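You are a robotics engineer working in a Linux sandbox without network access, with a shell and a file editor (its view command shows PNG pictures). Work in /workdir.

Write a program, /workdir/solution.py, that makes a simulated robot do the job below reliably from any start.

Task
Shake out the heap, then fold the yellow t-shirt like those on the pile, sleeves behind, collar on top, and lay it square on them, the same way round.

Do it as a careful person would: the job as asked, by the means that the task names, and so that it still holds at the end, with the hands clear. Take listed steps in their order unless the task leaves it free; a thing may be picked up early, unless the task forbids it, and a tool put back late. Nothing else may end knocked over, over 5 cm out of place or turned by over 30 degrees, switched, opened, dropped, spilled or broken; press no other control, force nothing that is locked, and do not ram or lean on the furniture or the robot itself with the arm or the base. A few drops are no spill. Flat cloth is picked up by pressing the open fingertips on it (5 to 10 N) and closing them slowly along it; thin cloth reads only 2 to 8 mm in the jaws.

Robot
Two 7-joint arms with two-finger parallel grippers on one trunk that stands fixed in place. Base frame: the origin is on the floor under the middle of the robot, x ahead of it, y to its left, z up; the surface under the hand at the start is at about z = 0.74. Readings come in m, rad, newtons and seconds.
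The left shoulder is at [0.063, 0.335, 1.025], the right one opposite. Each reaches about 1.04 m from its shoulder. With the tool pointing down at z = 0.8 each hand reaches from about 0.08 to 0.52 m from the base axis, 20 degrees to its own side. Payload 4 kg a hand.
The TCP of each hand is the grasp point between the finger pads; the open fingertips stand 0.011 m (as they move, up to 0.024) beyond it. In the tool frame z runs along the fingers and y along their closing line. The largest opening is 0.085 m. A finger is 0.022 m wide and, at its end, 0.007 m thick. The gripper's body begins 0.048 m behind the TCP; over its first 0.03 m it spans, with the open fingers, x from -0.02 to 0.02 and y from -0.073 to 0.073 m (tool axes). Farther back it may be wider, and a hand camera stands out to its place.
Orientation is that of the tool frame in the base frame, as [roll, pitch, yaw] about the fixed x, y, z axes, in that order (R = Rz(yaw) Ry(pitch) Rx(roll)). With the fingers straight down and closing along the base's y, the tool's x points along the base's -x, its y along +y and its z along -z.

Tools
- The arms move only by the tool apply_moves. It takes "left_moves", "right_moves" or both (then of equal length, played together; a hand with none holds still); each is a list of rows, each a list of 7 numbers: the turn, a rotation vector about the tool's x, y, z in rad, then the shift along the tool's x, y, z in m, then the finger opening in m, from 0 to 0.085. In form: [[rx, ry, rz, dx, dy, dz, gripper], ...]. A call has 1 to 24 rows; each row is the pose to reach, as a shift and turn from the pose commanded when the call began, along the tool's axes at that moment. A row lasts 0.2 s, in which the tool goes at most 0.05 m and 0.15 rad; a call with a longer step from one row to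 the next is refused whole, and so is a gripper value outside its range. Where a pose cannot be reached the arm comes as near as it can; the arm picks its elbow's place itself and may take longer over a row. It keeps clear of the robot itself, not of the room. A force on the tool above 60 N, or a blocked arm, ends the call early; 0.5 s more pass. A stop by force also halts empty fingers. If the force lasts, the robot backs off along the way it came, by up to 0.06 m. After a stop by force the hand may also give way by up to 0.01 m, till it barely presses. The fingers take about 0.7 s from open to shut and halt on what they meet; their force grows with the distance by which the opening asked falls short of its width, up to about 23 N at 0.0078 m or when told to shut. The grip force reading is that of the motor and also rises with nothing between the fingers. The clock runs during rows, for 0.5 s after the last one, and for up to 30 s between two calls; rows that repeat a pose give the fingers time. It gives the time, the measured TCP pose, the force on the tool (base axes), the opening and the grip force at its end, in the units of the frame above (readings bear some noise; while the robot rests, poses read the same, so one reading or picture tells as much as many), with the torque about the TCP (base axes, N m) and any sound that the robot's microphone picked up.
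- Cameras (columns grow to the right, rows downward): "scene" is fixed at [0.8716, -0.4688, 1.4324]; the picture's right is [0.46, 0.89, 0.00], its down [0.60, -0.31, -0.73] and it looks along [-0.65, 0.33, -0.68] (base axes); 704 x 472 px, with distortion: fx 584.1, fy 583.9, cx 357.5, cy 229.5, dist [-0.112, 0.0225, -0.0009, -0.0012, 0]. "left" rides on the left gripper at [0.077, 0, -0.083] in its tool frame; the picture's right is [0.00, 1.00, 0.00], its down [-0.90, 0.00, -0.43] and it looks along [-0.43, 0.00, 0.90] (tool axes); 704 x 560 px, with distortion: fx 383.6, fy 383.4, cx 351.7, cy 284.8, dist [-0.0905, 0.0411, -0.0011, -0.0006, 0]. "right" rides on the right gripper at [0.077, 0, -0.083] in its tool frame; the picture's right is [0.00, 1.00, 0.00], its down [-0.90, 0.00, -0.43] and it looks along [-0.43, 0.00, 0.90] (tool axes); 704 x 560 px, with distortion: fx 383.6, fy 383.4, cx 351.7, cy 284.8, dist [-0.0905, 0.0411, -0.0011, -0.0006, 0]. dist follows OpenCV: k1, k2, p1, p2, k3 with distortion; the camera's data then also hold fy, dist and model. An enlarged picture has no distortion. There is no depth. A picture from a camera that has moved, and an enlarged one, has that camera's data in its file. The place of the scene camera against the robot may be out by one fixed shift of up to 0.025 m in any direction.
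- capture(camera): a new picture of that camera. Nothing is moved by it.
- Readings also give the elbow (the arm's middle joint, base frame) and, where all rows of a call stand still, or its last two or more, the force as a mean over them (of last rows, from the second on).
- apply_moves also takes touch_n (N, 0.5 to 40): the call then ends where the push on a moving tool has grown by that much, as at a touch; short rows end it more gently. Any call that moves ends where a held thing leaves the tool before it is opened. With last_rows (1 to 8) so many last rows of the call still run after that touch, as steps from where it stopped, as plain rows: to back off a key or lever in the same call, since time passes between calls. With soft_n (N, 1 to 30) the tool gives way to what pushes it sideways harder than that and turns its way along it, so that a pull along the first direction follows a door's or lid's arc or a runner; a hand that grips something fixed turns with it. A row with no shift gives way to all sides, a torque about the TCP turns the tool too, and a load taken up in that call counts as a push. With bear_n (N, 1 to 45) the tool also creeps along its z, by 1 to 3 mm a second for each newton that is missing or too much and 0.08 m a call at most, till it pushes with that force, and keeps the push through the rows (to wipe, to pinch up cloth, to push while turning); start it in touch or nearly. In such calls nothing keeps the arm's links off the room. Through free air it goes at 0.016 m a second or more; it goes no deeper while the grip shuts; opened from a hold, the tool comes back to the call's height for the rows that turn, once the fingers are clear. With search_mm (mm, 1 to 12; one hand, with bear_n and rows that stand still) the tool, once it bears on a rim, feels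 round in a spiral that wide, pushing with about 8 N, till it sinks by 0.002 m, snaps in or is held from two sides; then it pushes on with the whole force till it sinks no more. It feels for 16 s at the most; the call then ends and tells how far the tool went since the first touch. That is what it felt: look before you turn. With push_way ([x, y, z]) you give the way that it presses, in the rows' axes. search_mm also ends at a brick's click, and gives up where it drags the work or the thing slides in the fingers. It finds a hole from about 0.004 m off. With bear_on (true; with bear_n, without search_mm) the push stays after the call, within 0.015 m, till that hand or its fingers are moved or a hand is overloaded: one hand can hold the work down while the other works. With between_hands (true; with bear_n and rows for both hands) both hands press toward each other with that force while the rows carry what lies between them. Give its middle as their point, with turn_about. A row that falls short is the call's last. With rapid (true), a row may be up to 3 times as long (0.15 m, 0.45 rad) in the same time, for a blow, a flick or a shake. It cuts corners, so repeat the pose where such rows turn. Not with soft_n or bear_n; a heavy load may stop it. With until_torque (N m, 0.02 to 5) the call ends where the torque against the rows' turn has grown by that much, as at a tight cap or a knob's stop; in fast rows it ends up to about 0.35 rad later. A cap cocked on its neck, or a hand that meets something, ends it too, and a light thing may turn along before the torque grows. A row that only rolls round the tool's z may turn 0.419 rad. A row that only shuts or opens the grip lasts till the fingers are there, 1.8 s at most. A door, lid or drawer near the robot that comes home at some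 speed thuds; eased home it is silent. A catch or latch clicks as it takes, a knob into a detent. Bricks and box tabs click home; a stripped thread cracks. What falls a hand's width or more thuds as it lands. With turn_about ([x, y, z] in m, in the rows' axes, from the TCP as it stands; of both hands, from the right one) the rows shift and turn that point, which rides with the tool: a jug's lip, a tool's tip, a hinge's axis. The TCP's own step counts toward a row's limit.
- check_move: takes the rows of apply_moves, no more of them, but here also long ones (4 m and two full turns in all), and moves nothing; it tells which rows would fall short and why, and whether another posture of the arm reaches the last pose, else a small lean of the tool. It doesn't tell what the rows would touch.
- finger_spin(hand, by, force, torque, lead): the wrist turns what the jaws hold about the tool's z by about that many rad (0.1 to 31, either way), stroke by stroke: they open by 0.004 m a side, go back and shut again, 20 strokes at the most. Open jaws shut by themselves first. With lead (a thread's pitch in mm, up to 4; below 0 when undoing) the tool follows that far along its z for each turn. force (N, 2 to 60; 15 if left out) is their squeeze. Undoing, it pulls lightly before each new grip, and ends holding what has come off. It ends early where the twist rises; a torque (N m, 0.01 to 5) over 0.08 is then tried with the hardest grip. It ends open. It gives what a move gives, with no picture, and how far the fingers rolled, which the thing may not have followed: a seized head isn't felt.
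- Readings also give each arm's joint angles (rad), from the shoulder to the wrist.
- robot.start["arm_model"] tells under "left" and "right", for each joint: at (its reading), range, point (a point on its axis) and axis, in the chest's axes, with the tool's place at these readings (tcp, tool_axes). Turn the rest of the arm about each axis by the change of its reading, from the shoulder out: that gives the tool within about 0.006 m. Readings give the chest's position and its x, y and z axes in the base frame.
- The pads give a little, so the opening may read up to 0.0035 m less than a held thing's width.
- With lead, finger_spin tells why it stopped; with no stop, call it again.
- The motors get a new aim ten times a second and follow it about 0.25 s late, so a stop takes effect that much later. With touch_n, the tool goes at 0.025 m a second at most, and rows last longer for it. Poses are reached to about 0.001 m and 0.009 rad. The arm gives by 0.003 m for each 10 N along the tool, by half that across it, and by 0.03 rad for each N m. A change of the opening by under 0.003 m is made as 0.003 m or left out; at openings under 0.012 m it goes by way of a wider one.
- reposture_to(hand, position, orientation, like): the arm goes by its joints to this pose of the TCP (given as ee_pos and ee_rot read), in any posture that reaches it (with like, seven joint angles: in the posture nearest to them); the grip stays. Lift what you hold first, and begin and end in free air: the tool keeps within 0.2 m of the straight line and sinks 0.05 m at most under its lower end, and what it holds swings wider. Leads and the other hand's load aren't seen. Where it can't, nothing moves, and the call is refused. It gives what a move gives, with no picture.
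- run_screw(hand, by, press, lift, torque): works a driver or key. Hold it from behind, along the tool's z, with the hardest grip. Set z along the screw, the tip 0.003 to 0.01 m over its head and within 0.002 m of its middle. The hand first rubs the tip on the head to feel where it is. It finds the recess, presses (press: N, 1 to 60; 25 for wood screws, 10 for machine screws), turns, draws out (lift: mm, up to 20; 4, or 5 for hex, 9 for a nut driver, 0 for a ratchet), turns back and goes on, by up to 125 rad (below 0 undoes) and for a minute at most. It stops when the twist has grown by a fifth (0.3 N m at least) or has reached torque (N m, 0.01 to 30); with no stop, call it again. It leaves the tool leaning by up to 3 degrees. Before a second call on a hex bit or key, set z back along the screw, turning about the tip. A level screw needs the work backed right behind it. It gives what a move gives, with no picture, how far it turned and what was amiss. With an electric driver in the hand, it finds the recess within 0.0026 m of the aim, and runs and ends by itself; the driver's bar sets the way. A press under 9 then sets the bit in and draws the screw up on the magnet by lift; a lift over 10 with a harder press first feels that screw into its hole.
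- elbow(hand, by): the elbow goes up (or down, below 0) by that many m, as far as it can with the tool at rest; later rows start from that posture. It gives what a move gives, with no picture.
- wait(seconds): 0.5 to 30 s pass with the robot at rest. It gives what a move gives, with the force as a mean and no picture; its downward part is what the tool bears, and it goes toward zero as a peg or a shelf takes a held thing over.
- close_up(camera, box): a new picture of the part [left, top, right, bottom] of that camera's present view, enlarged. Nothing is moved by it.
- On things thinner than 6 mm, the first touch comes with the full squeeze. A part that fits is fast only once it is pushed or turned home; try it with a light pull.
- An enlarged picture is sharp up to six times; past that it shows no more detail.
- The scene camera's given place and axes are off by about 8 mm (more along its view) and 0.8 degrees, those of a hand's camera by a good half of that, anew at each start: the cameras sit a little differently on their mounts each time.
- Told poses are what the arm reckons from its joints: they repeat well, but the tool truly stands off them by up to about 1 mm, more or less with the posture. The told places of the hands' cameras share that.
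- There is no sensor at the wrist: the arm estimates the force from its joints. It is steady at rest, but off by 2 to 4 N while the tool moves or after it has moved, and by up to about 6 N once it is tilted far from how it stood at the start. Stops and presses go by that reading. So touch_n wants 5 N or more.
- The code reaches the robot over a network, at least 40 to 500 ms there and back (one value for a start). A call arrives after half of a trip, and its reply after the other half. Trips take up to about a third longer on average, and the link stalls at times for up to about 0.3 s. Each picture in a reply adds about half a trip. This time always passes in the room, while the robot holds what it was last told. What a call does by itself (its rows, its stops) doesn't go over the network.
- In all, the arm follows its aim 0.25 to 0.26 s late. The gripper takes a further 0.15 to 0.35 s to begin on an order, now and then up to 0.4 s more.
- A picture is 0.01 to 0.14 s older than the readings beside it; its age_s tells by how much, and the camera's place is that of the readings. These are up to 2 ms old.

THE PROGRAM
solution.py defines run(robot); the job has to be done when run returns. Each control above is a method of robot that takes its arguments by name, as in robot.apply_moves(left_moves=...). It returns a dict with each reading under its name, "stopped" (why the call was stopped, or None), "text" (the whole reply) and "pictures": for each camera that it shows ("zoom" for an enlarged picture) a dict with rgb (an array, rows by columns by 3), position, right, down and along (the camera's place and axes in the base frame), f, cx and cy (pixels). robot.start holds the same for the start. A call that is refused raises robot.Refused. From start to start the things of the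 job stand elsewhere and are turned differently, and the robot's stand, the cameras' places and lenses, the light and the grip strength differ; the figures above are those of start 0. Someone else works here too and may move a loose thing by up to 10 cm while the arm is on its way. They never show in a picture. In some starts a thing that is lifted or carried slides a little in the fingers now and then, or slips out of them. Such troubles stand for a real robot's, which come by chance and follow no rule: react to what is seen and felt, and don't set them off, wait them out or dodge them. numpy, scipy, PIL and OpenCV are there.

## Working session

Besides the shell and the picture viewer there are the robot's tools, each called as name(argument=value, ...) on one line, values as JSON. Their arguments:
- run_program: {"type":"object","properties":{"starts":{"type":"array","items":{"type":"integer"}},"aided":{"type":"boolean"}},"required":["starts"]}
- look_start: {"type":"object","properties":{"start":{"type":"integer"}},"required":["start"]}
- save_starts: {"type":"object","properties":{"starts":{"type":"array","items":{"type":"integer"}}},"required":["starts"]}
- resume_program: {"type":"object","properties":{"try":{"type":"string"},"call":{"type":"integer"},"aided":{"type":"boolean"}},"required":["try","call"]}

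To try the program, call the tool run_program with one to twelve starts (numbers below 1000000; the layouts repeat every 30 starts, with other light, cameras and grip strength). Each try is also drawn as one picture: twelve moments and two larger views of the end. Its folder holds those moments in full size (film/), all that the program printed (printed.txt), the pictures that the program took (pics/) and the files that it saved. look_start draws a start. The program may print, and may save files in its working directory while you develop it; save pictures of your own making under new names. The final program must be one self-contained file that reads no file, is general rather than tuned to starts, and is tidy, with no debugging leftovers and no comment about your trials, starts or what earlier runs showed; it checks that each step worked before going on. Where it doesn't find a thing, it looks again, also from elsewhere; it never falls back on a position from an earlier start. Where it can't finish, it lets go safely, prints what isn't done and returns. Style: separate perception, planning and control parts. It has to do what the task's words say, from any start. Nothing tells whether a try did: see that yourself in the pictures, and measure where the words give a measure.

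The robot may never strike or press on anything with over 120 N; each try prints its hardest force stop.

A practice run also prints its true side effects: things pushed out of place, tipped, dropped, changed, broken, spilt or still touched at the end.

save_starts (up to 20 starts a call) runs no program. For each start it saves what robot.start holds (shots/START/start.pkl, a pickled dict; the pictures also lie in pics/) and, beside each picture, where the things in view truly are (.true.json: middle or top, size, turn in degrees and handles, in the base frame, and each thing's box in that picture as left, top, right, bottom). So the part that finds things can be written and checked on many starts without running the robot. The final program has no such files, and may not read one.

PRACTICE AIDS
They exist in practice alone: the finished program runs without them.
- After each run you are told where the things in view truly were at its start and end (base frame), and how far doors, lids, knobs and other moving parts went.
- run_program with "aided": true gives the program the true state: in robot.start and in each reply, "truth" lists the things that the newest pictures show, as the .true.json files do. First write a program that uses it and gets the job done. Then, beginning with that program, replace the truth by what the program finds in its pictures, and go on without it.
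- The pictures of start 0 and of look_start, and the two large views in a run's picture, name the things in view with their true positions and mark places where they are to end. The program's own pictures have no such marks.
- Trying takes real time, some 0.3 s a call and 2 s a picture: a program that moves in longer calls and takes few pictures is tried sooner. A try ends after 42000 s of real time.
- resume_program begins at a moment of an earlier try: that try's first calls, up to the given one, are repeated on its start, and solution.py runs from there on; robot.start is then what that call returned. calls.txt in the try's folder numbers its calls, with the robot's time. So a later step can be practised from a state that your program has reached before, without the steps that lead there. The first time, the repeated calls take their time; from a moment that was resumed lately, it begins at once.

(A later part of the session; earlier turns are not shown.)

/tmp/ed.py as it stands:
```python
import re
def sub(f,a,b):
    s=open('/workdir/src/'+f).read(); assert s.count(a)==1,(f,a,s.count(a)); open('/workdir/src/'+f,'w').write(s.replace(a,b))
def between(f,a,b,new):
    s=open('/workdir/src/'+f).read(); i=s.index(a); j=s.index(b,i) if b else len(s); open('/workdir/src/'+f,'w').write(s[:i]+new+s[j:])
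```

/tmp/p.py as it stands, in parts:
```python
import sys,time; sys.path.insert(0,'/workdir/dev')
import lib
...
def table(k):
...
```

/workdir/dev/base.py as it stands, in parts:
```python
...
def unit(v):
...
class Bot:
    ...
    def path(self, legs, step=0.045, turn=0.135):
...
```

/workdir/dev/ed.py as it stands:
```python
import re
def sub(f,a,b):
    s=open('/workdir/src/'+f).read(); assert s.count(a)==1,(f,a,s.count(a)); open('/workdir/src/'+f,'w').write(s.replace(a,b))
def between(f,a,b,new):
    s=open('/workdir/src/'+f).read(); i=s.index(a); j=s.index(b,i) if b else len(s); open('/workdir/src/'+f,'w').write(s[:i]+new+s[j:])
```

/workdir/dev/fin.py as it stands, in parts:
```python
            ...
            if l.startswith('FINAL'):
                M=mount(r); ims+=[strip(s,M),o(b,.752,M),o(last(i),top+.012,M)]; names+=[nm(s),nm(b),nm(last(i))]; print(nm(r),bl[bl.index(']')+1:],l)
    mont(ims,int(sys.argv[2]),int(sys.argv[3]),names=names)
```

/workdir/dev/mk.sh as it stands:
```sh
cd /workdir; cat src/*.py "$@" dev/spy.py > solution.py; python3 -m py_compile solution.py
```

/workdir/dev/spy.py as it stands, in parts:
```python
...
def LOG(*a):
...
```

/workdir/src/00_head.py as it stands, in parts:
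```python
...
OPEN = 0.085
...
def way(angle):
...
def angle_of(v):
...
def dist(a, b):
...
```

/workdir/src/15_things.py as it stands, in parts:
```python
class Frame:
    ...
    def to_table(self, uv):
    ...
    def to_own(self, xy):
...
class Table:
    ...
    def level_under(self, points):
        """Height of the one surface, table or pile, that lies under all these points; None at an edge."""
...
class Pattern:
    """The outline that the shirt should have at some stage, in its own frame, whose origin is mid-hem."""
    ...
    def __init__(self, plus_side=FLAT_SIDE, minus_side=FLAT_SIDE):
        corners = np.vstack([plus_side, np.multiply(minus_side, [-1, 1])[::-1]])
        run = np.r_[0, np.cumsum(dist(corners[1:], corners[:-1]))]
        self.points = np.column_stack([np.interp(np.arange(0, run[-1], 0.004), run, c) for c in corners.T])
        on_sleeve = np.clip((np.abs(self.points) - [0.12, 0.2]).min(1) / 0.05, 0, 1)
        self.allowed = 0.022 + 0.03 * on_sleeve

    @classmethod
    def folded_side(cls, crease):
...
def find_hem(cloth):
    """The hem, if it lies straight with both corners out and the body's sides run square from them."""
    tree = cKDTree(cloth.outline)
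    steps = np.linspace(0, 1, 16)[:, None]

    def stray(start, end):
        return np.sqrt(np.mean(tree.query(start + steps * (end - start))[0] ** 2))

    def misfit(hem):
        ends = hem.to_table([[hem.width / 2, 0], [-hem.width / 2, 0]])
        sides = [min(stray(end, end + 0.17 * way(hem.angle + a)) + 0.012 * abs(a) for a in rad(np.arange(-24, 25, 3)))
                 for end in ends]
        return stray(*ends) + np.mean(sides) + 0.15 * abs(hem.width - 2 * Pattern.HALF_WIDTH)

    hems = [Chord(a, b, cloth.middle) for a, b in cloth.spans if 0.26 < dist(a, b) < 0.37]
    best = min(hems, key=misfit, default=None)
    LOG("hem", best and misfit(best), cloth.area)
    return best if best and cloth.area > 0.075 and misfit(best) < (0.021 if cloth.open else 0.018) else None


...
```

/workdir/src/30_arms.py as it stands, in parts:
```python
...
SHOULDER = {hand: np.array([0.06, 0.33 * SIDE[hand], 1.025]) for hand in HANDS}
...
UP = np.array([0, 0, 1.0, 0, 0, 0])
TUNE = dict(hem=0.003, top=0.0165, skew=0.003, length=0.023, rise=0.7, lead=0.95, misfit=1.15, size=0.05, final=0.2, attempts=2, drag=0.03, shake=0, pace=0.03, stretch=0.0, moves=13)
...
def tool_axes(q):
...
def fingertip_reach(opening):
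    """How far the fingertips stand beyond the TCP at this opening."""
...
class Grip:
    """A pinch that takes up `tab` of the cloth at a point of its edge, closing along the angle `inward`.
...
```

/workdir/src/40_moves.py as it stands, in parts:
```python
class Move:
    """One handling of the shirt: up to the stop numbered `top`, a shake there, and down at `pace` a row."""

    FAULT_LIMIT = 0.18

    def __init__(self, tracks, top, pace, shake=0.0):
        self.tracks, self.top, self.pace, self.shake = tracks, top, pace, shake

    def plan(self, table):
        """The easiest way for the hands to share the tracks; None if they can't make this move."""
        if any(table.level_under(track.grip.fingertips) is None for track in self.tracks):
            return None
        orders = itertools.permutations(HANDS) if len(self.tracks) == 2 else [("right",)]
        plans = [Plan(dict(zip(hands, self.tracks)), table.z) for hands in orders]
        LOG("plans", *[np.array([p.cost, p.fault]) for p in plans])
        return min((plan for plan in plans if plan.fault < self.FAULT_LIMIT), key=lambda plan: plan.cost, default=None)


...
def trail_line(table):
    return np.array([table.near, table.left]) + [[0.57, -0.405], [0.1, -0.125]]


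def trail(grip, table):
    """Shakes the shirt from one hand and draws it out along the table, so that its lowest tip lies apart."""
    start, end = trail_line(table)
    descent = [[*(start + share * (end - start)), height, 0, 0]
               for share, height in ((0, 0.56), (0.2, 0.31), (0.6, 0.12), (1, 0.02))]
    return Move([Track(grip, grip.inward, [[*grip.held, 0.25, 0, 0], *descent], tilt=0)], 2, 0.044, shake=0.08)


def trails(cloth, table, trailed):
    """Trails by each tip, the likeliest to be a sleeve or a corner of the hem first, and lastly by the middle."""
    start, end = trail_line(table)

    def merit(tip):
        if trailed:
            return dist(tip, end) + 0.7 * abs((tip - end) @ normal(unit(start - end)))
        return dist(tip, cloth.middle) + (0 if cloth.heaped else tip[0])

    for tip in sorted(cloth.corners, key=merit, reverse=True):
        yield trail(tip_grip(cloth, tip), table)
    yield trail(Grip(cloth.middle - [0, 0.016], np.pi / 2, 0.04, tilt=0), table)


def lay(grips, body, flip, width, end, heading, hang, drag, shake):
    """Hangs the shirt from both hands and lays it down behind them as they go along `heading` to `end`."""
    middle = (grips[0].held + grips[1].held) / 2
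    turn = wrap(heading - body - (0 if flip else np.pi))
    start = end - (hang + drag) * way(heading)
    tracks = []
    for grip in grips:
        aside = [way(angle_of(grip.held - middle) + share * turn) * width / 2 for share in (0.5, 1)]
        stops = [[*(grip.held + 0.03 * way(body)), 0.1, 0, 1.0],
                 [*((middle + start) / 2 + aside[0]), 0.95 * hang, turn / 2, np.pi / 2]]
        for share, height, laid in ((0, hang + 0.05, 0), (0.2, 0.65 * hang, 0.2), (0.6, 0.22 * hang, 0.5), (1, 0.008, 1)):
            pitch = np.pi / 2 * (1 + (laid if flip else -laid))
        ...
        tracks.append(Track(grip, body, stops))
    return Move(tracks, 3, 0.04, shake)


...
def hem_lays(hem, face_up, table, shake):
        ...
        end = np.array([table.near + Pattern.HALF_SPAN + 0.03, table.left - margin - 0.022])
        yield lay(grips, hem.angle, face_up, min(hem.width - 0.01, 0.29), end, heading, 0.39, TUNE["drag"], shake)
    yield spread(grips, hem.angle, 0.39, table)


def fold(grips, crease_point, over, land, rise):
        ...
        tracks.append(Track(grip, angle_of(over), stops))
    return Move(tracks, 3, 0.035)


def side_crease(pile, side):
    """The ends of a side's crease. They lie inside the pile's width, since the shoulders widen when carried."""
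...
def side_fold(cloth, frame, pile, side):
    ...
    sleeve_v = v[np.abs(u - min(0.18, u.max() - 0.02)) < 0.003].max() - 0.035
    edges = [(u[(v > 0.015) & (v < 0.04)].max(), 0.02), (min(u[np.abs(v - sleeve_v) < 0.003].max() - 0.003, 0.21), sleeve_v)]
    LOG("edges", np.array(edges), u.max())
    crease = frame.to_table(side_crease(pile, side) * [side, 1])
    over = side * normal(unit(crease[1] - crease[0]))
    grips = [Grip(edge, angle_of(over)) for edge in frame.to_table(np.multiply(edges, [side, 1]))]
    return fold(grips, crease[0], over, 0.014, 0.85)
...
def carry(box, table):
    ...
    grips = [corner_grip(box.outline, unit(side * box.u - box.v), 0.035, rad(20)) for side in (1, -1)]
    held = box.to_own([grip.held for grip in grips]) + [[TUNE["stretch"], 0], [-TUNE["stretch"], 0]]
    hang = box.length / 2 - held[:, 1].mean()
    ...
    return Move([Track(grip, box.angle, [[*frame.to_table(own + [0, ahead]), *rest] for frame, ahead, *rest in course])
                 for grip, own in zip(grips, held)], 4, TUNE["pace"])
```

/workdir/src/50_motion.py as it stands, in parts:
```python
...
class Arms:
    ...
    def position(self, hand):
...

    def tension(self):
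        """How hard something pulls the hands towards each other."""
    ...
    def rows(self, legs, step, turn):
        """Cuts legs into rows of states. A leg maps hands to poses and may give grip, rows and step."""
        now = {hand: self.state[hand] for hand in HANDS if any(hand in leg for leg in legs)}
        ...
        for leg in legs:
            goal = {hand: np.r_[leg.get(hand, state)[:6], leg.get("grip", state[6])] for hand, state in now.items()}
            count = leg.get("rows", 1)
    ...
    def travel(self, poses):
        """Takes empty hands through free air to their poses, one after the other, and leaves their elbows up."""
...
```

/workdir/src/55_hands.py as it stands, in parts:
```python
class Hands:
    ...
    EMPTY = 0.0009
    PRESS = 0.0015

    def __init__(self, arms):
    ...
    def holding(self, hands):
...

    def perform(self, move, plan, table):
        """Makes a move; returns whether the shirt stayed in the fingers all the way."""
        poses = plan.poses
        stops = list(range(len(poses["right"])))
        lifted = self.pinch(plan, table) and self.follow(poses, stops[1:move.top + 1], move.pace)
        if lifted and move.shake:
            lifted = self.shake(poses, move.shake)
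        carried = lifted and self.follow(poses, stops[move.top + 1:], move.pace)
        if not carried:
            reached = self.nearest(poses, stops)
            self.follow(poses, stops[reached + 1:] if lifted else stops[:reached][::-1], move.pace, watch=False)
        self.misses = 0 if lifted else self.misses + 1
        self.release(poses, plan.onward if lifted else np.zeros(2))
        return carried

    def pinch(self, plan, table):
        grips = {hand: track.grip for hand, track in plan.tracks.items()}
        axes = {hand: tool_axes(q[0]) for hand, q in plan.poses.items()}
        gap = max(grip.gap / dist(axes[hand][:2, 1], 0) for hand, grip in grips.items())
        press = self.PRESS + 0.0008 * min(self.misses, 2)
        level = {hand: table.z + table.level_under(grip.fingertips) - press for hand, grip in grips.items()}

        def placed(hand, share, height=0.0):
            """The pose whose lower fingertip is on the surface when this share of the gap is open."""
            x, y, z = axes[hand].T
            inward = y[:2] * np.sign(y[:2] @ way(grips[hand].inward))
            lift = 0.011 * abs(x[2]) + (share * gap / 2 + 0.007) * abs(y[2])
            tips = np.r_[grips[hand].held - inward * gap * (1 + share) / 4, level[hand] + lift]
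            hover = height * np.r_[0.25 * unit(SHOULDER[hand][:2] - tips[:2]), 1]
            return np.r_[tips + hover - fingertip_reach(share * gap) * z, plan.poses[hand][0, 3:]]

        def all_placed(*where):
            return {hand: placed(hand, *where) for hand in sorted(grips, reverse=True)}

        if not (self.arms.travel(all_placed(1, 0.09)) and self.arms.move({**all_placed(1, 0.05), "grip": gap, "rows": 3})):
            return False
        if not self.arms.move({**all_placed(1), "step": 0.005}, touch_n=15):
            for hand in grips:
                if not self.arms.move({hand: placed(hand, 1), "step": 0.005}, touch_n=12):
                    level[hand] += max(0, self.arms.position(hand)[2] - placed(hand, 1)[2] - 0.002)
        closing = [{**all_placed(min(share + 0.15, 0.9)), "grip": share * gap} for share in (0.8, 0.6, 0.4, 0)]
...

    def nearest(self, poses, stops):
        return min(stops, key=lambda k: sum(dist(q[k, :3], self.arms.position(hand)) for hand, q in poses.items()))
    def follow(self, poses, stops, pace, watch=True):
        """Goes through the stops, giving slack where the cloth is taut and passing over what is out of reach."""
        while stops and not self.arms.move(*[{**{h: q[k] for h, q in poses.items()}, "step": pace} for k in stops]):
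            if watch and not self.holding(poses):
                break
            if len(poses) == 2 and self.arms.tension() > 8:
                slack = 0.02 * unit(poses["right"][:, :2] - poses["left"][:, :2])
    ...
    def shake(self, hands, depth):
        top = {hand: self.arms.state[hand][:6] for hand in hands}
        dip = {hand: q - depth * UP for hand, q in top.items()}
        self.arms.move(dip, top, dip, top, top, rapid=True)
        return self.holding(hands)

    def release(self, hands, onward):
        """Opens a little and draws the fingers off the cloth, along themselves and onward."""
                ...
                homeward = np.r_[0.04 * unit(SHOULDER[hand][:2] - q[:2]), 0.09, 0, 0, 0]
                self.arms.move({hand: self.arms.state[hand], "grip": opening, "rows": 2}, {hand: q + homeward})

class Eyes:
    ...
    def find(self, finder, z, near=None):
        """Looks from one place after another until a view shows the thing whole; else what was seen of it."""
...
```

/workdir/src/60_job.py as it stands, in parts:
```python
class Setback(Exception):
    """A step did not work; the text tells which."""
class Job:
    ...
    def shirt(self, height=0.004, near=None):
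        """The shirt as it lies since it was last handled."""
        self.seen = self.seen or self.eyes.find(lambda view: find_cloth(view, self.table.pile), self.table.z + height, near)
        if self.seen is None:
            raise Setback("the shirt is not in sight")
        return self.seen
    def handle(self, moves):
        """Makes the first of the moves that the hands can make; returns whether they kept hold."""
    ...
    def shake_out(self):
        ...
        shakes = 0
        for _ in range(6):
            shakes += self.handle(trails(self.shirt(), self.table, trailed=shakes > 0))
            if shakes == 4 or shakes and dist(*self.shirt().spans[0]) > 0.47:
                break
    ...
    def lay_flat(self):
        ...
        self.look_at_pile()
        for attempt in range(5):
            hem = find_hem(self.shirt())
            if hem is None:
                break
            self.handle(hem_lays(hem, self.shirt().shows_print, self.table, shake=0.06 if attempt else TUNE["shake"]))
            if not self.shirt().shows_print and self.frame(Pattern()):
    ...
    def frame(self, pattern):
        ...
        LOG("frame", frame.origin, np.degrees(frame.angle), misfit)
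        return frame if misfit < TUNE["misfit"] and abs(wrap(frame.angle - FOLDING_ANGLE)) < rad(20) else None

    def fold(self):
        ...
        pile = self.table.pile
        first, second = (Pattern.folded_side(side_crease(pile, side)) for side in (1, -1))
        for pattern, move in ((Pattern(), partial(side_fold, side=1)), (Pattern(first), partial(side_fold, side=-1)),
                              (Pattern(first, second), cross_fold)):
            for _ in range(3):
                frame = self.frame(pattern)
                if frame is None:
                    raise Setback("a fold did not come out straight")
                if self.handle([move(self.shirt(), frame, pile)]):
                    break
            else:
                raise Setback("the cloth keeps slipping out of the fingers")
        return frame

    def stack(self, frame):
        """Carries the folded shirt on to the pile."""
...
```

```bash
cd /workdir && cat > /tmp/e2.py <<'EOF'
import sys; sys.path.insert(0,'/workdir/dev')
from ed import *
between('30_arms.py','TUNE =','\n','TUNE = dict(hem=0.003, top=0.0165, skew=0.003, length=0.023, rise=0.7, lead=0.95, size=0.05, final=0.2, attempts=3, drag=0.04, haste=0.044, pause=4, moves=15, prof=(0.3, 0.68, 0.25))')
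sub('15_things.py','(0.021 if cloth.open else 0.018)','(0.021 if cloth.open else 0.015)')
sub('15_things.py','''        self.allowed = 0.022 + 0.03 * on_sleeve
''','''        on_collar = (self.points[:, 1] > 0.39) * (plus_side is self.FLAT_SIDE)
        self.allowed = 0.026 + 0.034 * on_sleeve - 0.01 * on_collar
''')
sub('40_moves.py','FAULT_LIMIT = 0.18','FAULT_LIMIT = 0.135')
between('40_moves.py','    """One handling','\n','    """One handling of the shirt: up to the stop numbered `top`, a shake there, and down, at two `paces` a row."""')
sub('40_moves.py','''top, pace, shake=0.0):
        self.tracks, self.top, self.pace, self.shake = tracks, top, pace, shake''','''top, paces=(0.044, 0.04), shake=0.0):
        self.tracks, self.top, self.paces, self.shake = tracks, top, paces, shake''')
sub('40_moves.py','[[0.57, -0.405], [0.1, -0.125]]','[[0.56, -0.48], [0.09, -0.11]]')
sub('40_moves.py','((0, 0.56), (0.2, 0.31), (0.6, 0.12), (1, 0.02))','((0, 0.55), (0.33, 0.31), (0.7, 0.12), (1, 0.02))')
sub('40_moves.py','tilt=0)], 2, 0.044, shake=0.08)','tilt=0)], 2, shake=0.08)')
between('40_moves.py','    start, end = trail_line(table)\n\n    def merit','    for tip in sorted','''    def merit(tip):
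        if trailed:
            return dist(tip, trail_line(table)[1])
        return dist(tip, cloth.middle) + (0 if cloth.heaped else tip[0])

''')
sub('40_moves.py','heading, hang, drag, shake):','heading, hang, drag, shake, prof=(0.3, 0.68, 0.25)):')
sub('40_moves.py','(0.2, 0.65 * hang, 0.2), (0.6, 0.22 * hang, 0.5)','(prof[0], 0.65 * hang, 0.2), (prof[1], prof[2] * hang, 0.5)')
sub('40_moves.py','Move(tracks, 3, 0.04, shake)','Move(tracks, 3, (0.04, 0.04), shake)')
sub('40_moves.py','TUNE["drag"], shake)','TUNE["drag"], shake, TUNE["prof"])')
sub('40_moves.py','Move(tracks, 3, 0.035)','Move(tracks, 3, (0.035, 0.035))')
between('40_moves.py','    edges = [(u[(v','    crease = frame.to_table(side_crease','''    sleeve_u = u[np.abs(v - sleeve_v) < 0.003].max() - 0.003
    edges = frame.to_table(np.multiply([(u[(v > 0.015) & (v < 0.04)].max(), 0.02), (sleeve_u, sleeve_v)], [side, 1]))
    LOG("edges", sleeve_u, sleeve_v)
''')
between('40_moves.py','    grips = [Grip(edge, angle_of(over)) for','\n','    grips = [Grip(edges[0], angle_of(over)), Grip(edges[1], angle_of(over), np.clip(sleeve_u - 0.185, 0.024, 0.05))]')
sub('40_moves.py',' + [[TUNE["stretch"], 0], [-TUNE["stretch"], 0]]','')
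sub('40_moves.py','held)], 4, TUNE["pace"])','held)], 4, (TUNE["haste"], 0.044))')
sub('50_motion.py','A leg maps hands to poses and may give grip, rows and step.','A leg maps hands to poses or states and may give grip, rows and step.')
sub('50_motion.py','np.r_[leg.get(hand, state)[:6], leg.get("grip", state[6])] for','np.r_[leg.get(hand, state[:6]), leg.get("grip", state[6])][:7] for')
sub('50_motion.py','''    def tension(self):''','''    def push(self, hand):
        """How hard something pushes the hand up."""
        return self.reading[hand + "_ft_force"][2]

    def tension(self):''')
between('55_hands.py','    def perform','    def nearest','''    def perform(self, move, plan, table):
        """Makes a move; returns whether the shirt stayed in the fingers all the way."""
        poses = plan.poses
        stops = list(range(len(poses["right"])))
        rising, sinking = move.paces
        if not self.pinch(plan, table):
            self.misses += 1
            self.release(poses, np.zeros(2))
            return False
        if TUNE["pause"] == 0 and move.top == 4:
            self.arms.move(*[{**{h: q[k] for h, q in poses.items()}, "step": rising if k <= 4 else sinking} for k in stops[1:]], rapid=True)
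            self.release(poses, plan.onward)
            return True
        lifted = self.follow(poses, stops[1:move.top + 1], rising) and self.shake(poses, move.shake)
        carried = lifted and self.follow(poses, stops[move.top + 1:], sinking)
        if not carried and any(self.holding([hand]) for hand in poses):
            reached = self.nearest(poses, stops)
            rest = stops[reached + 1:] if lifted else stops[:reached][::-1]
            self.follow({hand: q + 0.03 * UP for hand, q in poses.items()}, rest, sinking, watch=False)
        self.misses = 0 if carried else self.misses + 1
        self.release(poses, plan.onward if lifted else np.zeros(2))
        return carried

    def pinch(self, plan, table):
        """Presses the open fingertips on the cloth and shuts them along it; returns whether they hold it."""
        arms = self.arms
        grips = {hand: plan.tracks[hand].grip for hand in sorted(plan.tracks, reverse=True)}
        press = self.PRESS + 0.0006 * min(self.misses, 2)
        level = {hand: table.z + table.level_under(grip.fingertips) - press for hand, grip in grips.items()}

        def placed(hand, share, height=0.0, shut=0.0):
            """The state whose lower fingertip is on the surface when this share of the gap is open."""
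            grip, q = grips[hand], plan.poses[hand][0]
            x, y, z = tool_axes(q).T
            gap = min(grip.gap / dist(y[:2], 0), OPEN)
            inward = y[:2] * np.sign(y[:2] @ way(grip.inward))
            lift = 0.011 * abs(x[2]) + (share * gap / 2 + 0.007) * abs(y[2])
            tips = np.r_[grip.held - inward * gap * (1 + share) / 4, level[hand] + lift]
            hover = height * np.r_[0.25 * unit(SHOULDER[hand][:2] - tips[:2]), 1]
            return np.r_[tips + hover - fingertip_reach(share * gap) * z, q[3:], (share - shut) * gap]

        def all_placed(*where, **how):
            return {hand: placed(hand, *where, **how) for hand in grips}

        if not (arms.travel({hand: placed(hand, 1, 0.09)[:6] for hand in grips})
                and arms.move({**all_placed(1, 0.05), "rows": 3})):
            return False
        idle = {hand: arms.push(hand) for hand in grips}
        if not arms.move({**all_placed(1), "step": 0.005}, touch_n=15):
            for hand in grips:
                if not arms.move({hand: placed(hand, 1), "step": 0.005}, touch_n=12):
                    level[hand] += max(0, arms.position(hand)[2] - placed(hand, 1)[2] - 0.002)
        for hand in grips:
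            level[hand] -= np.clip(self.GIVE * (self.PRESS_FORCE - arms.push(hand) + idle[hand]), 0, 0.002)
        closing = [all_placed(share, shut=shut) for share, shut in ((0.9, 0.1), (0.75, 0.15), (0.55, 0.15), (0.15, 0.15))]
        return arms.move(*closing, {**all_placed(0.1, shut=0.1), "rows": 2}) and self.holding(grips)

''')
sub('55_hands.py','''    PRESS = 0.0015
''','''    PRESS, PRESS_FORCE, GIVE = 0.0018, 7.0, 0.0003
''')
sub('55_hands.py','''        while stops and not self.arms.move(*[{**{h: q[k] for h, q in poses.items()}, "step": pace} for k in stops]):
            if watch and not self.holding(poses):
                break
''','''        while stops:
            legs = [{**{hand: q[k] for hand, q in poses.items()}, "step": pace} for k in stops]
            if self.arms.move(*legs, rapid=pace > 0.05) or watch and not self.holding(poses):
                break
''')
between('55_hands.py','        top = {hand: self.arms.state','        return self.holding(hands)','''        top = {hand: self.arms.state[hand][:6] for hand in hands}
        dip = {hand: q - depth * UP for hand, q in top.items()}
        if depth:
            self.arms.move(dip, top, dip, top, top, rapid=True)
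''')
sub('55_hands.py','{hand: self.arms.state[hand], "grip"','{hand: self.arms.state[hand][:6], "grip"')
sub('60_job.py','range(6):\n            shakes +=','range(5):\n            shakes +=')
sub('60_job.py','shakes == 4 or','shakes == 3 or')
sub('60_job.py','else TUNE["shake"])','else 0)')
sub('60_job.py','misfit < TUNE["misfit"] and','misfit < 1 and')
between('60_job.py','        first, second = (Pattern','    def stack','''        first, second = (Pattern.folded_side(side_crease(pile, side)) for side in (1, -1))
        stages = ((Pattern(), partial(side_fold, side=1)), (Pattern(first), partial(side_fold, side=-1)),
                  (Pattern(first, second), cross_fold))
        for _ in range(7):
            frames = ((self.frame(pattern), move) for pattern, move in stages)
            frame, move = next((stage for stage in frames if stage[0]), (None, None))
            if frame is None:
                raise Setback("a fold did not come out straight")
            self.handle([move(self.shirt(), frame, pile)])
            if move is cross_fold and frame.to_own(self.shirt().outline)[:, 1].max() < 0.75 * Pattern.LENGTH:
                return frame
        raise Setback("the cloth keeps slipping out of the fingers")

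''')
EOF
python3 /tmp/e2.py && python3 dev/p.py | cut -c1-200 | grep -v "^  " | awk 'NR<=3||NR==8||/hem|fold|carry(8|9|17)/' ; sed -n '/def stack/,/def attempt/p' src/60_job.py | head -8; grep -h "^frame" runs/01[78]*/log.txt | awk '{print $NF}' | sort -n | tr '\n' ' '
```

```text
trail plans [0.16, 0.001] 0.0 ('r', [[-1, 6, 26], [51, 3, 26], [9, -1, 26]])
trail plans [0.26, 0.003] 0.1 ('r', [[1, 7, 66], [51, 2, 71], [11, 1, 77]])
trail plans [0.172, 0.001] 0.1 ('r', [[-5, 0, 89], [51, 0, 89], [11, 0, 89]])
should plans [0.439, 0.005] [31.365, 0.33] 3.0 ('l', [[2, -1, -127], [44, -16, -91], [39, -3, -90]]) ('r', [[-5, 3, 54], [35, 0, 92], [6, -10, 90]])
hem 0.006 0.1 hem plans [0.148, 0.001] [9.77, 0.076] 1.2 ('l', [[-6, -1, -91], [8, -35, -3], [0, -37, -2]]) ('r', [[-6, 0, -91], [21, 15, -3], [19, -10, -3]])
hem plans [0.236, 0.01] [286.257, 1.6] 2.2 ('l', [[-5, 0, 89], [40, -47, -1], [7, -46, -2]]) ('r', [[-6, 0, 89], [-5, 3, -2], [-1, -14, -2]])
hem 0.017 0.132 hem plans [0.245, 0.003] [8.695, 0.069] 1.2 ('l', [[-2, -6, -89], [10, -34, -3], [1, -37, -2]]) ('r', [[-6, 0, -92], [22, 16, -3], [18, -10, -3]])
hem plans [0.326, 0.008] [37.188, 0.385] 2.2 ('l', [[-1, -5, 90], [38, -48, 2], [6, -46, -2]]) ('r', [[-6, 0, 88], [-5, 4, -2], [-1, -14, -2]])
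hem 0.01 0.114 hem plans [0.256, 0.004] [9.9, 0.066] 1.2 ('l', [[-1, -5, -97], [10, -34, -3], [1, -37, -2]]) ('r', [[-6, 1, -100], [22, 16, -3], [18, -10, -3]])
hem plans [0.336, 0.01] [29.189, 0.342] 2.3 ('l', [[-1, -4, 82], [38, -49, 0], [6, -46, -2]]) ('r', [[-6, 1, 80], [-5, 4, -2], [-2, -14, -2]])
hem 0.005 0.149 rehem plans [0.334, 0.004] [0.304, 0.01] 2.0 ('r', [[3, -4, -4], [-5, 2, -1], [-2, -14, -2]]) ('l', [[1, -22, -3], [40, -47, 3], [7, -46, -2]])
rehem plans [0.47, 0.004] [1.489, 0.02] 2.2 ('l', [[0, -7, -4], [44, -18, -90], [39, -3, -90]]) ('r', [[12, -2, 180], [39, -6, 96], [9, -11, 90]])
[0.581 0.097] 266.8 0.65 edges 0.238 0.341 fold plans [0.036, 0.006] [83.1, 0.466] 3.6 ('l', [[6, 0, -92], [1, 0, -92], [-25, 0, -92]]) ('r', [[4, -4, 88], [2, -1, 88], [-24, 1, 88]])
[0.573 0.097] 265.6 0.44 edges 0.243 0.353 fold plans [0.048, 0.002] [32.872, 0.29] 4.0 ('l', [[-3, -2, -96], [2, -1, -96], [31, -2, -97]]) ('r', [[-6, 1, 83], [0, -1, 83], [28, -7, 83]])
[0.585 0.098] 267.0 1.04 fold plans [0.226, 0.003] [2.943, 0.015] 0.9 ('l', [[15, 3, -50], [19, -6, -4], [20, -25, 42]]) ('r', [[-4, 14, 40], [-8, 11, -4], [6, -1, -48]])
[0.581 0.097] 266.8 0.66 edges 0.238 0.341 fold plans [0.036, 0.005] [110.573, 0.613] 3.2 ('l', [[6, 0, -92], [1, 0, -92], [-25, -1, -92]]) ('r', [[4, -4, 88], [2, -1, 88], [-24, 1, 88]])
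[0.575 0.095] 267.4 0.49 edges 0.246 0.349 fold plans [0.07, 0.002] [32.327, 0.3] 4.3 ('l', [[-3, -2, -94], [2, -1, -95], [31, -2, -95]]) ('r', [[-3, 2, 85], [1, -1, 85], [29, -7, 85]])
[0.583 0.1  ] 265.8 0.47 fold plans [0.477, 0.01] [3.431, 0.028] 1.6 ('l', [[23, -4, -51], [27, -10, -3], [26, -32, 39]]) ('r', [[-13, 20, 35], [-17, 12, -3], [-1, 7, -46]])
carry [[0.065, -0.085], [-0.065, -0.085]] 0.195 0.176 0.0 1.062 carry8 plans [529.689, 1.089] [2.299, 0.101] 2.8 ('r', [[-11, 17, 43], [10, 8, -96], [26, 14, -53]]) ('l', [[17, 10, -47], [39, -78, -81
carry [[0.065, -0.085], [-0.065, -0.085]] 0.195 0.161 -0.004 1.075 carry9 plans [213.942, 0.866] [2.754, 0.105] 2.9 ('r', [[-11, 17, 43], [12, 11, -113], [28, 11, -68]]) ('l', [[17, 11, -47], [39, -79
carry [[0.065, -0.085], [-0.065, -0.085]] 0.195 0.165 0.0 1.072 carry17 plans [288.451, 0.92] [3.047, 0.111] 2.7 ('r', [[-11, 17, 43], [10, 7, -112], [29, 9, -68]]) ('l', [[17, 10, -48], [35, -80, -86
    def stack(self, frame):
        """Carries the folded shirt on to the pile."""
        for _ in range(3):
            self.look_at_pile()
            shirt = self.shirt(0.012, frame.to_table([0, self.table.pile.length / 2]))
            box = Box(shirt.outline, edge_angle(shirt.outline, frame.angle + np.pi))
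            LOG("bundle", box.origin, np.degrees(box.angle), box.size, shirt.area / box.size.prod(), shirt.shows_print)
            if not is_folded(shirt, box, self.table.pile):
0.2936 0.3013 0.3043 0.3227 0.3326 0.3791 0.4064 0.4064 0.416 0.4316 0.4401 0.453 0.4531 0.4705 0.4748 0.4856 0.4866 0.4866 0.4872 0.4886 0.4952 0.4952 0.5021 0.5337 0.5429 0.5456 0.5465 0.549 0.5607 0.5641 0.5802 0.5971 0.5971 0.6015 0.6181 0.6291 0.6291 0.6346 0.6346 0.6366 0.6366 0.666 0.666 0.7011 0.7011 0.7191 0.7203 0.7203 0.7408 0.7466 0.7609 0.7766 0.7774 0.7774 0.7806 0.7806 0.7877 0.7877 0.7917 0.7992 0.7992 0.8304 0.8338 0.8338 0.93 0.9572 0.9777 0.9777 1.0495 1.0495 1.2713 2.6785 2.8608 3.0537 3.1898 3.3941 3.4189 3.485 3.761 3.8591 4.0081 4.4719 4.9267 4.9299 5.0733 5.2495 5.5097 6.1519 6.1947 6.3109 6.3429 6.4395 6.4416 6.7317 6.7697 7.2588 7.7117 
```

```bash
cd /workdir && cat > /tmp/e3.py <<'EOF'
import sys; sys.path.insert(0,'/workdir/dev')
from ed import *
between('60_job.py','        """The shirt as it lies since','        if self.seen is None:\n            raise','''        """The shirt as it lies since it was last handled; given a place, as a new look from close by shows it."""
        if self.seen is None or near is not None:
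            self.seen = self.eyes.find(partial(find_cloth, pile=self.table.pile), self.table.z + height, near)
''')
EOF
python3 /tmp/e3.py; O="drag=.03,prof=(.2,.6,.22)"; python3 dev/var.py "1,9,13:haste=.044" "16:haste=.044,$O" "7,10,17:haste=.08" "15:haste=.08,$O" "2,12:haste=.07,pause=0" "18,19:haste=.07,pause=0,$O" && sh dev/mk.sh dev/v.py && python3 dev/fake.py; grep -v "^#" /tmp/fake/log.txt | cut -c1-100 | tail -8; grep "pinch\|follow" /tmp/fake/log.txt | tail -14 | cut -c1-150
```

```text
12
The shirt lies folded on the pile.
frame [0.559, 0.0993] 269.5171 2.8812
frame [0.5773, 0.0996] 267.016 0.3358
plans [0.513, 0.01] [3.3282, 0.0274]
pile (array([ 0.4537, -0.5673]), np.float64(14.4), array([0.1748, 0.2125])) True
bundle [0.5663, 0.0026] 440.6974 [0.1825, 0.2133] 0.9405 True
carry [[0.0579, -0.0786], [-0.0539, -0.0762]] 0.1841 0.1749 0.0 0.9505
plans [401.3281, 0.9022] [0.0883, 0.0004]
FINAL [[0.0236, 0.0043], [-0.0003, -0.0005]] [0.1981, 0.2163] 0.0
#112 apply_moves pinch t=237.70000000000007 real=15 rows=11 l[0.725, 0.072, 0.763] F0.0 w0.03206590199310227 sw-22 r[0.781, -0.259, 0.759] F0.0 w0.058
#113 apply_moves pinch t=239.60000000000008 real=15 rows=6 l[0.718, 0.073, 0.761] F0.0 w0.004 sw-22 r[0.768, -0.258, 0.761] F0.0 w0.004 sw10 
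#114 apply_moves follow t=241.50000000000009 real=15 rows=6 l[0.651, 0.077, 0.818] F0.0 w0.004 sw-22 r[0.629, -0.247, 0.875] F0.0 w0.004 sw14 
#115 apply_moves follow t=243.4000000000001 real=15 rows=6 l[0.585, 0.081, 0.775] F0.0 w0.004 sw-13 r[0.496, -0.236, 0.775] F0.0 w0.004 sw18 
#123 apply_moves pinch t=259.7000000000001 real=16 rows=3 l[0.485, -0.298, 0.819] F0.0 w0.03918382053290883 sw11 r[0.606, -0.331, 0.819] F0.0 w0.04132
#124 apply_moves pinch t=262.6000000000001 real=16 rows=11 l[0.492, -0.308, 0.769] F0.0 w0.03918382053290883 sw10 r[0.618, -0.331, 0.769] F0.0 w0.0413
#125 apply_moves pinch t=264.50000000000006 real=16 rows=6 l[0.498, -0.302, 0.764] F0.0 w0.004 sw10 r[0.613, -0.325, 0.762] F0.0 w0.004 sw2 
#126 apply_moves follow t=267.20000000000005 real=16 rows=10 l[0.515, -0.097, 0.913] F0.0 w0.004 sw0 r[0.62, -0.111, 0.918] F0.0 w0.004 sw15 
#127 apply_moves follow t=269.70000000000005 real=16 rows=9 l[0.527, 0.11, 0.784] F0.0 w0.004 sw-26 r[0.625, 0.096, 0.788] F0.0 w0.004 sw22 
#141 apply_moves pinch t=293.8 real=19 rows=3 l[0.468, -0.072, 0.819] F0.0 w0.04588813787538115 sw5 r[0.616, -0.113, 0.819] F0.0 w0.04605199072251997 
#142 apply_moves pinch t=296.7 real=19 rows=11 l[0.477, -0.081, 0.769] F0.0 w0.04588813787538115 sw4 r[0.628, -0.108, 0.769] F0.0 w0.04605199072251997
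#143 apply_moves pinch t=298.59999999999997 real=19 rows=6 l[0.484, -0.076, 0.762] F0.0 w0.004 sw3 r[0.623, -0.101, 0.762] F0.0 w0.004 sw13 
#144 apply_moves follow t=301.9 real=19 rows=13 l[0.528, -0.474, 1.026] F0.0 w0.004 sw8 r[0.561, -0.605, 1.034] F0.0 w0.004 sw-18 
#145 apply_moves follow t=304.79999999999995 real=19 rows=11 l[0.358, -0.521, 0.814] F0.0 w0.004 sw18 r[0.385, -0.654, 0.815] F0.0 w0.004 sw-24 
```

run_program(starts=[1,2,7,9,10,12,13,15,16,17,18,19], aided=true)

```text
start 1: the program ran to its end; ended at 468 s after 162 calls; force stops 0; side effects: none; picture: runs/019_start1/film.png
truly, at the start (base frame, m): yellow t-shirt middle [0.471, -0.276, 0.768], its own corners (two of the hem, then the upper outer ends) [[0.419, -0.316, 0.742], [0.506, -0.344, 0.742], [0.546, -0.336, 0.741], [0.378, -0.263, 0.741]], the middle of its top edge [0.547, -0.208, 0.742], 20% lying open; folded blue t-shirt middle [0.503, -0.609, 0.771], turned -88.0 degrees
truly, at the end (base frame, m): yellow t-shirt middle [0.493, -0.611, 0.799], its own corners (two of the hem, then the upper outer ends) [[0.57, -0.598, 0.79], [0.577, -0.636, 0.798], [0.526, -0.592, 0.794], [0.559, -0.633, 0.807]], the middle of its top edge [0.595, -0.615, 0.783], 24% lying open; folded blue t-shirt middle [0.503, -0.609, 0.771], turned -88.0 degrees; folded red t-shirt middle [0.513, -0.613, 0.75], turned -90.0 degrees
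The shirt lies folded on the pile.

start 2: the program ran to its end; ended at 435 s after 148 calls; force stops 0; side effects: none; picture: runs/019_start2/film.png
truly, at the start (base frame, m): yellow t-shirt middle [0.485, -0.261, 0.768], its own corners (two of the hem, then the upper outer ends) [[0.51, -0.2, 0.742], [0.42, -0.219, 0.742], [0.39, -0.246, 0.741], [0.572, -0.226, 0.741]], the middle of its top edge [0.453, -0.357, 0.742], 20% lying open; folded blue t-shirt middle [0.528, -0.525, 0.771], turned -96.0 degrees; folded red t-shirt middle [0.535, -0.536, 0.75], turned -98.0 degrees
truly, at the end (base frame, m): yellow t-shirt middle [0.527, -0.527, 0.798], its own corners (two of the hem, then the upper outer ends) [[0.625, -0.499, 0.79], [0.589, -0.601, 0.785], [0.581, -0.521, 0.788], [0.578, -0.57, 0.818]], the middle of its top edge [0.623, -0.536, 0.783], 26% lying open; folded blue t-shirt middle [0.528, -0.525, 0.771], turned -96.0 degrees; folded red t-shirt middle [0.535, -0.536, 0.75], turned -98.0 degrees
The shirt lies folded on the pile.

start 7: the program ran to its end; ended at 432 s after 150 calls; force stops 0; side effects: none; picture: runs/019_start7/film.png
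truly, at the start (base frame, m): yellow t-shirt middle [0.469, -0.283, 0.767], its own corners (two of the hem, then the upper outer ends) [[0.466, -0.293, 0.741], [0.506, -0.251, 0.741], [0.535, -0.222, 0.742], [0.405, -0.348, 0.741]], the middle of its top edge [0.574, -0.263, 0.743], 24% lying open; folded blue t-shirt middle [0.498, -0.611, 0.771], turned -62.0 degrees; folded red t-shirt middle [0.507, -0.615, 0.75], turned -63.0 degrees
truly, at the end (base frame, m): yellow t-shirt middle [0.492, -0.622, 0.798], its own corners (two of the hem, then the upper outer ends) [[0.542, -0.567, 0.795], [0.585, -0.657, 0.792], [0.507, -0.599, 0.786], [0.551, -0.596, 0.796]], the middle of its top edge [0.596, -0.567, 0.783], 27% lying open; folded blue t-shirt middle [0.498, -0.611, 0.771], turned -62.0 degrees; folded red t-shirt middle [0.507, -0.615, 0.75], turned -63.0 degrees
The shirt lies folded on the pile.

start 9: the program ran to its end; ended at 437 s after 151 calls; force stops 0; side effects: none; picture: runs/019_start9/film.png
truly, at the start (base frame, m): yellow t-shirt middle [0.494, -0.261, 0.767], its own corners (two of the hem, then the upper outer ends) [[0.5, -0.252, 0.741], [0.449, -0.281, 0.741], [0.413, -0.299, 0.742], [0.575, -0.218, 0.741]], the middle of its top edge [0.388, -0.248, 0.743], 24% lying open; folded blue t-shirt middle [0.533, -0.588, 0.771], turned -113.0 degrees; folded red t-shirt middle [0.537, -0.592, 0.75], turned -115.0 degrees
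truly, at the end (base frame, m): yellow t-shirt middle [0.521, -0.586, 0.799], its own corners (two of the hem, then the upper outer ends) [[0.601, -0.602, 0.789], [0.576, -0.663, 0.786], [0.574, -0.607, 0.787], [0.569, -0.632, 0.809]], the middle of its top edge [0.613, -0.629, 0.783], 26% lying open; folded blue t-shirt middle [0.533, -0.588, 0.771], turned -113.0 degrees; folded red t-shirt middle [0.537, -0.592, 0.75], turned -115.0 degrees
The shirt lies folded on the pile.

start 10: the program ran to its end; ended at 484 s after 152 calls; force stops 0; side effects: none; picture: runs/019_start10/film.png
truly, at the start (base frame, m): yellow t-shirt middle [0.477, -0.287, 0.767], its own corners (two of the hem, then the upper outer ends) [[0.48, -0.297, 0.741], [0.493, -0.24, 0.741], [0.503, -0.201, 0.742], [0.455, -0.376, 0.741]], the middle of its top edge [0.558, -0.216, 0.743], 24% lying open; folded blue t-shirt middle [0.453, -0.568, 0.771], turned -76.0 degrees; folded red t-shirt middle [0.464, -0.565, 0.75], turned -78.0 degrees
truly, at the end (base frame, m): yellow t-shirt middle [0.447, -0.577, 0.796], its own corners (two of the hem, then the upper outer ends) [[0.522, -0.552, 0.798], [0.547, -0.629, 0.789], [0.467, -0.553, 0.79], [0.496, -0.601, 0.797]], the middle of its top edge [0.546, -0.538, 0.783], 26% lying open; folded blue t-shirt middle [0.453, -0.568, 0.771], turned -76.0 degrees; folded red t-shirt middle [0.464, -0.565, 0.75], turned -78.0 degrees
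The shirt lies folded on the pile.

start 12: the program ran to its end; ended at 519 s after 174 calls; force stops 0; side effects: none; picture: runs/019_start12/film.png
truly, at the start (base frame, m): yellow t-shirt middle [0.496, -0.264, 0.767], its own corners (two of the hem, then the upper outer ends) [[0.503, -0.256, 0.741], [0.448, -0.275, 0.741], [0.409, -0.287, 0.742], [0.583, -0.236, 0.741]], the middle of its top edge [0.393, -0.232, 0.743], 24% lying open; folded blue t-shirt middle [0.502, -0.545, 0.771], turned -99.0 degrees; folded red t-shirt middle [0.508, -0.558, 0.75], turned -100.0 degrees
truly, at the end (base frame, m): yellow t-shirt middle [0.494, -0.548, 0.798], its own corners (two of the hem, then the upper outer ends) [[0.583, -0.55, 0.786], [0.572, -0.6, 0.791], [0.498, -0.565, 0.794], [0.553, -0.591, 0.807]], the middle of its top edge [0.599, -0.562, 0.783], 26% lying open; folded blue t-shirt middle [0.502, -0.545, 0.771], turned -99.0 degrees; folded red t-shirt middle [0.508, -0.558, 0.75], turned -100.0 degrees
The shirt lies folded on the pile.

start 13: the program ran to its end; ended at 481 s after 152 calls; force stops 0; side effects: none; picture: runs/019_start13/film.png
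truly, at the start (base frame, m): yellow t-shirt middle [0.463, -0.274, 0.767], its own corners (two of the hem, then the upper outer ends) [[0.455, -0.281, 0.741], [0.513, -0.27, 0.741], [0.552, -0.264, 0.742], [0.373, -0.289, 0.741]], the middle of its top edge [0.56, -0.32, 0.743], 24% lying open; folded blue t-shirt middle [0.536, -0.548, 0.771], turned -95.0 degrees; folded red t-shirt middle [0.543, -0.559, 0.75], turned -97.0 degrees
truly, at the end (base frame, m): yellow t-shirt middle [0.525, -0.549, 0.798], its own corners (two of the hem, then the upper outer ends) [[0.608, -0.549, 0.785], [0.608, -0.6, 0.79], [0.559, -0.531, 0.791], [0.575, -0.595, 0.799]], the middle of its top edge [0.631, -0.561, 0.784], 24% lying open; folded blue t-shirt middle [0.536, -0.548, 0.771], turned -95.0 degrees; folded red t-shirt middle [0.543, -0.559, 0.75], turned -97.0 degrees
The shirt lies folded on the pile.

start 15: the program ran to its end; ended at 436 s after 161 calls; force stops 0; side effects: none; picture: runs/019_start15/film.png
truly, at the start (base frame, m): yellow t-shirt middle [0.474, -0.279, 0.768], its own corners (two of the hem, then the upper outer ends) [[0.442, -0.336, 0.742], [0.534, -0.327, 0.742], [0.567, -0.304, 0.741], [0.384, -0.304, 0.741]], the middle of its top edge [0.516, -0.186, 0.742], 21% lying open; folded blue t-shirt middle [0.488, -0.551, 0.771], turned -88.0 degrees; folded red t-shirt middle [0.498, -0.555, 0.75], turned -90.0 degrees
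truly, at the end (base frame, m): yellow t-shirt middle [0.485, -0.555, 0.798], its own corners (two of the hem, then the upper outer ends) [[0.565, -0.547, 0.789], [0.576, -0.599, 0.788], [0.516, -0.525, 0.799], [0.513, -0.56, 0.807]], the middle of its top edge [0.575, -0.548, 0.784], 23% lying open; folded blue t-shirt middle [0.488, -0.551, 0.771], turned -88.0 degrees; folded red t-shirt middle [0.498, -0.555, 0.75], turned -90.0 degrees
Setback: the shirt is not shaken out.
The shirt lies folded on the pile.

start 16: the program ran to its end; ended at 404 s after 148 calls; force stops 0; side effects: none; picture: runs/019_start16/film.png
truly, at the start (base frame, m): yellow t-shirt middle [0.487, -0.255, 0.767], its own corners (two of the hem, then the upper outer ends) [[0.487, -0.244, 0.741], [0.46, -0.296, 0.741], [0.441, -0.331, 0.742], [0.53, -0.174, 0.741]], the middle of its top edge [0.391, -0.303, 0.743], 24% lying open; folded blue t-shirt middle [0.475, -0.53, 0.771], turned -86.0 degrees; folded red t-shirt middle [0.486, -0.533, 0.75], turned -88.0 degrees
truly, at the end (base frame, m): yellow t-shirt middle [0.469, -0.528, 0.799], its own corners (two of the hem, then the upper outer ends) [[0.542, -0.504, 0.796], [0.55, -0.561, 0.787], [0.523, -0.485, 0.794], [0.512, -0.572, 0.802]], the middle of its top edge [0.575, -0.519, 0.783], 25% lying open; folded blue t-shirt middle [0.475, -0.531, 0.771], turned -86.0 degrees; folded red t-shirt middle [0.486, -0.533, 0.75], turned -88.0 degrees
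The shirt lies folded on the pile.

start 17: the program ran to its end; ended at 434 s after 151 calls; force stops 0; side effects: none; picture: runs/019_start17/film.png
truly, at the start (base frame, m): yellow t-shirt middle [0.49, -0.265, 0.768], its own corners (two of the hem, then the upper outer ends) [[0.544, -0.229, 0.742], [0.459, -0.194, 0.742], [0.419, -0.2, 0.741], [0.581, -0.285, 0.741]], the middle of its top edge [0.409, -0.327, 0.742], 20% lying open; folded blue t-shirt middle [0.488, -0.612, 0.771], turned -113.0 degrees; folded red t-shirt middle [0.492, -0.616, 0.75], turned -115.0 degrees
truly, at the end (base frame, m): yellow t-shirt middle [0.478, -0.607, 0.8], its own corners (two of the hem, then the upper outer ends) [[0.54, -0.6, 0.791], [0.531, -0.664, 0.785], [0.541, -0.617, 0.788], [0.525, -0.662, 0.806]], the middle of its top edge [0.567, -0.64, 0.783], 25% lying open; folded blue t-shirt middle [0.488, -0.612, 0.771], turned -113.0 degrees; folded red t-shirt middle [0.492, -0.616, 0.75], turned -115.0 degrees
The shirt lies folded on the pile.

start 18: the program ran to its end; ended at 410 s after 150 calls; force stops 0; side effects: none; picture: runs/019_start18/film.png
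truly, at the start (base frame, m): yellow t-shirt middle [0.47, -0.265, 0.768], its own corners (two of the hem, then the upper outer ends) [[0.409, -0.243, 0.742], [0.432, -0.332, 0.742], [0.46, -0.361, 0.741], [0.431, -0.181, 0.741]], the middle of its top edge [0.568, -0.293, 0.742], 21% lying open; folded blue t-shirt middle [0.501, -0.574, 0.771], turned -83.0 degrees; folded red t-shirt middle [0.512, -0.574, 0.75], turned -85.0 degrees
truly, at the end (base frame, m): yellow t-shirt middle [0.498, -0.575, 0.8], its own corners (two of the hem, then the upper outer ends) [[0.57, -0.553, 0.79], [0.577, -0.59, 0.793], [0.511, -0.559, 0.795], [0.532, -0.582, 0.809]], the middle of its top edge [0.594, -0.57, 0.783], 24% lying open; folded blue t-shirt middle [0.501, -0.574, 0.771], turned -83.0 degrees; folded red t-shirt middle [0.512, -0.574, 0.75], turned -85.0 degrees
The shirt lies folded on the pile.

start 19: the program ran to its end; ended at 442 s after 150 calls; force stops 0; side effects: none; picture: runs/019_start19/film.png
truly, at the start (base frame, m): yellow t-shirt middle [0.481, -0.259, 0.768], its own corners (two of the hem, then the upper outer ends) [[0.477, -0.194, 0.742], [0.404, -0.25, 0.742], [0.389, -0.287, 0.741], [0.543, -0.19, 0.741]], the middle of its top edge [0.493, -0.36, 0.742], 20% lying open; folded blue t-shirt middle [0.545, -0.567, 0.771], turned -102.0 degrees; folded red t-shirt middle [0.551, -0.578, 0.75], turned -104.0 degrees
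truly, at the end (base frame, m): yellow t-shirt middle [0.541, -0.574, 0.796], its own corners (two of the hem, then the upper outer ends) [[0.61, -0.575, 0.797], [0.613, -0.644, 0.786], [0.581, -0.566, 0.79], [0.583, -0.613, 0.795]], the middle of its top edge [0.645, -0.591, 0.783], 27% lying open; folded blue t-shirt middle [0.545, -0.567, 0.771], turned -102.0 degrees
The shirt lies folded on the pile.
```

```bash
cd /workdir; cp -r src /workdir/dev/src019; sed -i "s/print(nm(r),bl/print(nm(r),log[0][4:].split(', \\\\'drag')[0],bl/" dev/fin.py; python3 dev/fin.py 019 9 220; for r in runs/019_*; do echo -n "${r:9}:$(grep -o "real=[0-9]*" $r/log.txt | tail -1) "; done; python3 dev/pin.py 019
```

```text
019/1 {'haste': 0.044}  445.0041 [0.1684, 0.2205] 0.9234 True FINAL [[0.0176, -0.0072], [0.0073, 0.0096]] [0.1994, 0.2144] 0.0
019/2 {'haste': 0.07, 'pause': 0}  446.4148 [0.1751, 0.2188] 0.9261 True FINAL [[0.0219, 0.0047], [0.0084, 0.0006]] [0.2082, 0.2207] 0.0
019/7 {'haste': 0.08}  446.765 [0.1694, 0.2256] 0.908 True FINAL [[0.0261, 0.0035], [0.0028, 0.0093]] [0.2054, 0.2269] 0.0
019/9 {'haste': 0.044}  448.3324 [0.1707, 0.221] 0.9189 True FINAL [[0.0164, -0.0061], [0.0126, 0.0109]] [0.2056, 0.2201] 0.0
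019/10 {'haste': 0.08}  445.641 [0.1712, 0.2254] 0.9045 True FINAL [[0.022, 0.0037], [0.0045, 0.0083]] [0.2034, 0.2268] 0.0
019/12 {'haste': 0.07, 'pause': 0}  447.4841 [0.1718, 0.2357] 0.9072 True FINAL [[0.0151, 0.001], [0.0099, 0.009]] [0.2043, 0.2275] 0.0
019/13 {'haste': 0.044}  449.5952 [0.1699, 0.218] 0.9287 True FINAL [[0.0039, 0.0022], [0.0032, 0.0119]] [0.185, 0.2296] 0.0
019/15 {'haste': 0.08  449.371 [0.1562, 0.2232] 0.9228 True FINAL [[0.0196, -0.0011], [0.0014, 0.0085]] [0.1966, 0.2205] 0.0
019/16 {'haste': 0.044  447.9871 [0.1695, 0.2252] 0.9205 True FINAL [[0.0108, 0.0017], [0.0099, 0.0073]] [0.1993, 0.2255] 0.0
019/17 {'haste': 0.08}  452.0783 [0.1715, 0.2266] 0.9218 True FINAL [[0.0158, -0.0117], [0.0103, 0.0123]] [0.2052, 0.2186] 0.0
019/18 {'haste': 0.07, 'pause': 0  448.5653 [0.1587, 0.2111] 0.9344 True FINAL [[0.0062, 0.0035], [-0.0029, 0.0022]] [0.1759, 0.2156] 0.0
019/19 {'haste': 0.07, 'pause': 0  447.6082 [0.1721, 0.2244] 0.9134 True FINAL [[0.0217, 0.0073], [0.0079, 0.0063]] [0.2063, 0.2283] 0.0
start1:real=3298 start10:real=3299 start12:real=3525 start13:real=3136 start15:real=3144 start16:real=2857 start17:real=3023 start18:real=2994 start19:real=3035 start2:real=2995 start7:real=2838 start9:real=3055 -9 1 2 empty 0 lost 0 [0.0036 0.0038 0.004 ]
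1 2 1 empty 0 lost 0 [0.0024 0.0024 0.0024]
2 3 3 empty 0 lost 0 [0.0025 0.0029 0.0047]
3 4 17 empty 0 lost 0 [0.0022 0.0027 0.0045]
4 5 25 empty 0 lost 0 [0.0023 0.0028 0.0041]
5 7 84 empty 0 lost 0 [0.0023 0.003  0.0063]
7 10 51 empty 0 lost 0 [0.0024 0.0043 0.0072]
10 99 12 empty 0 lost 0 [0.0037 0.0054 0.0067]
```

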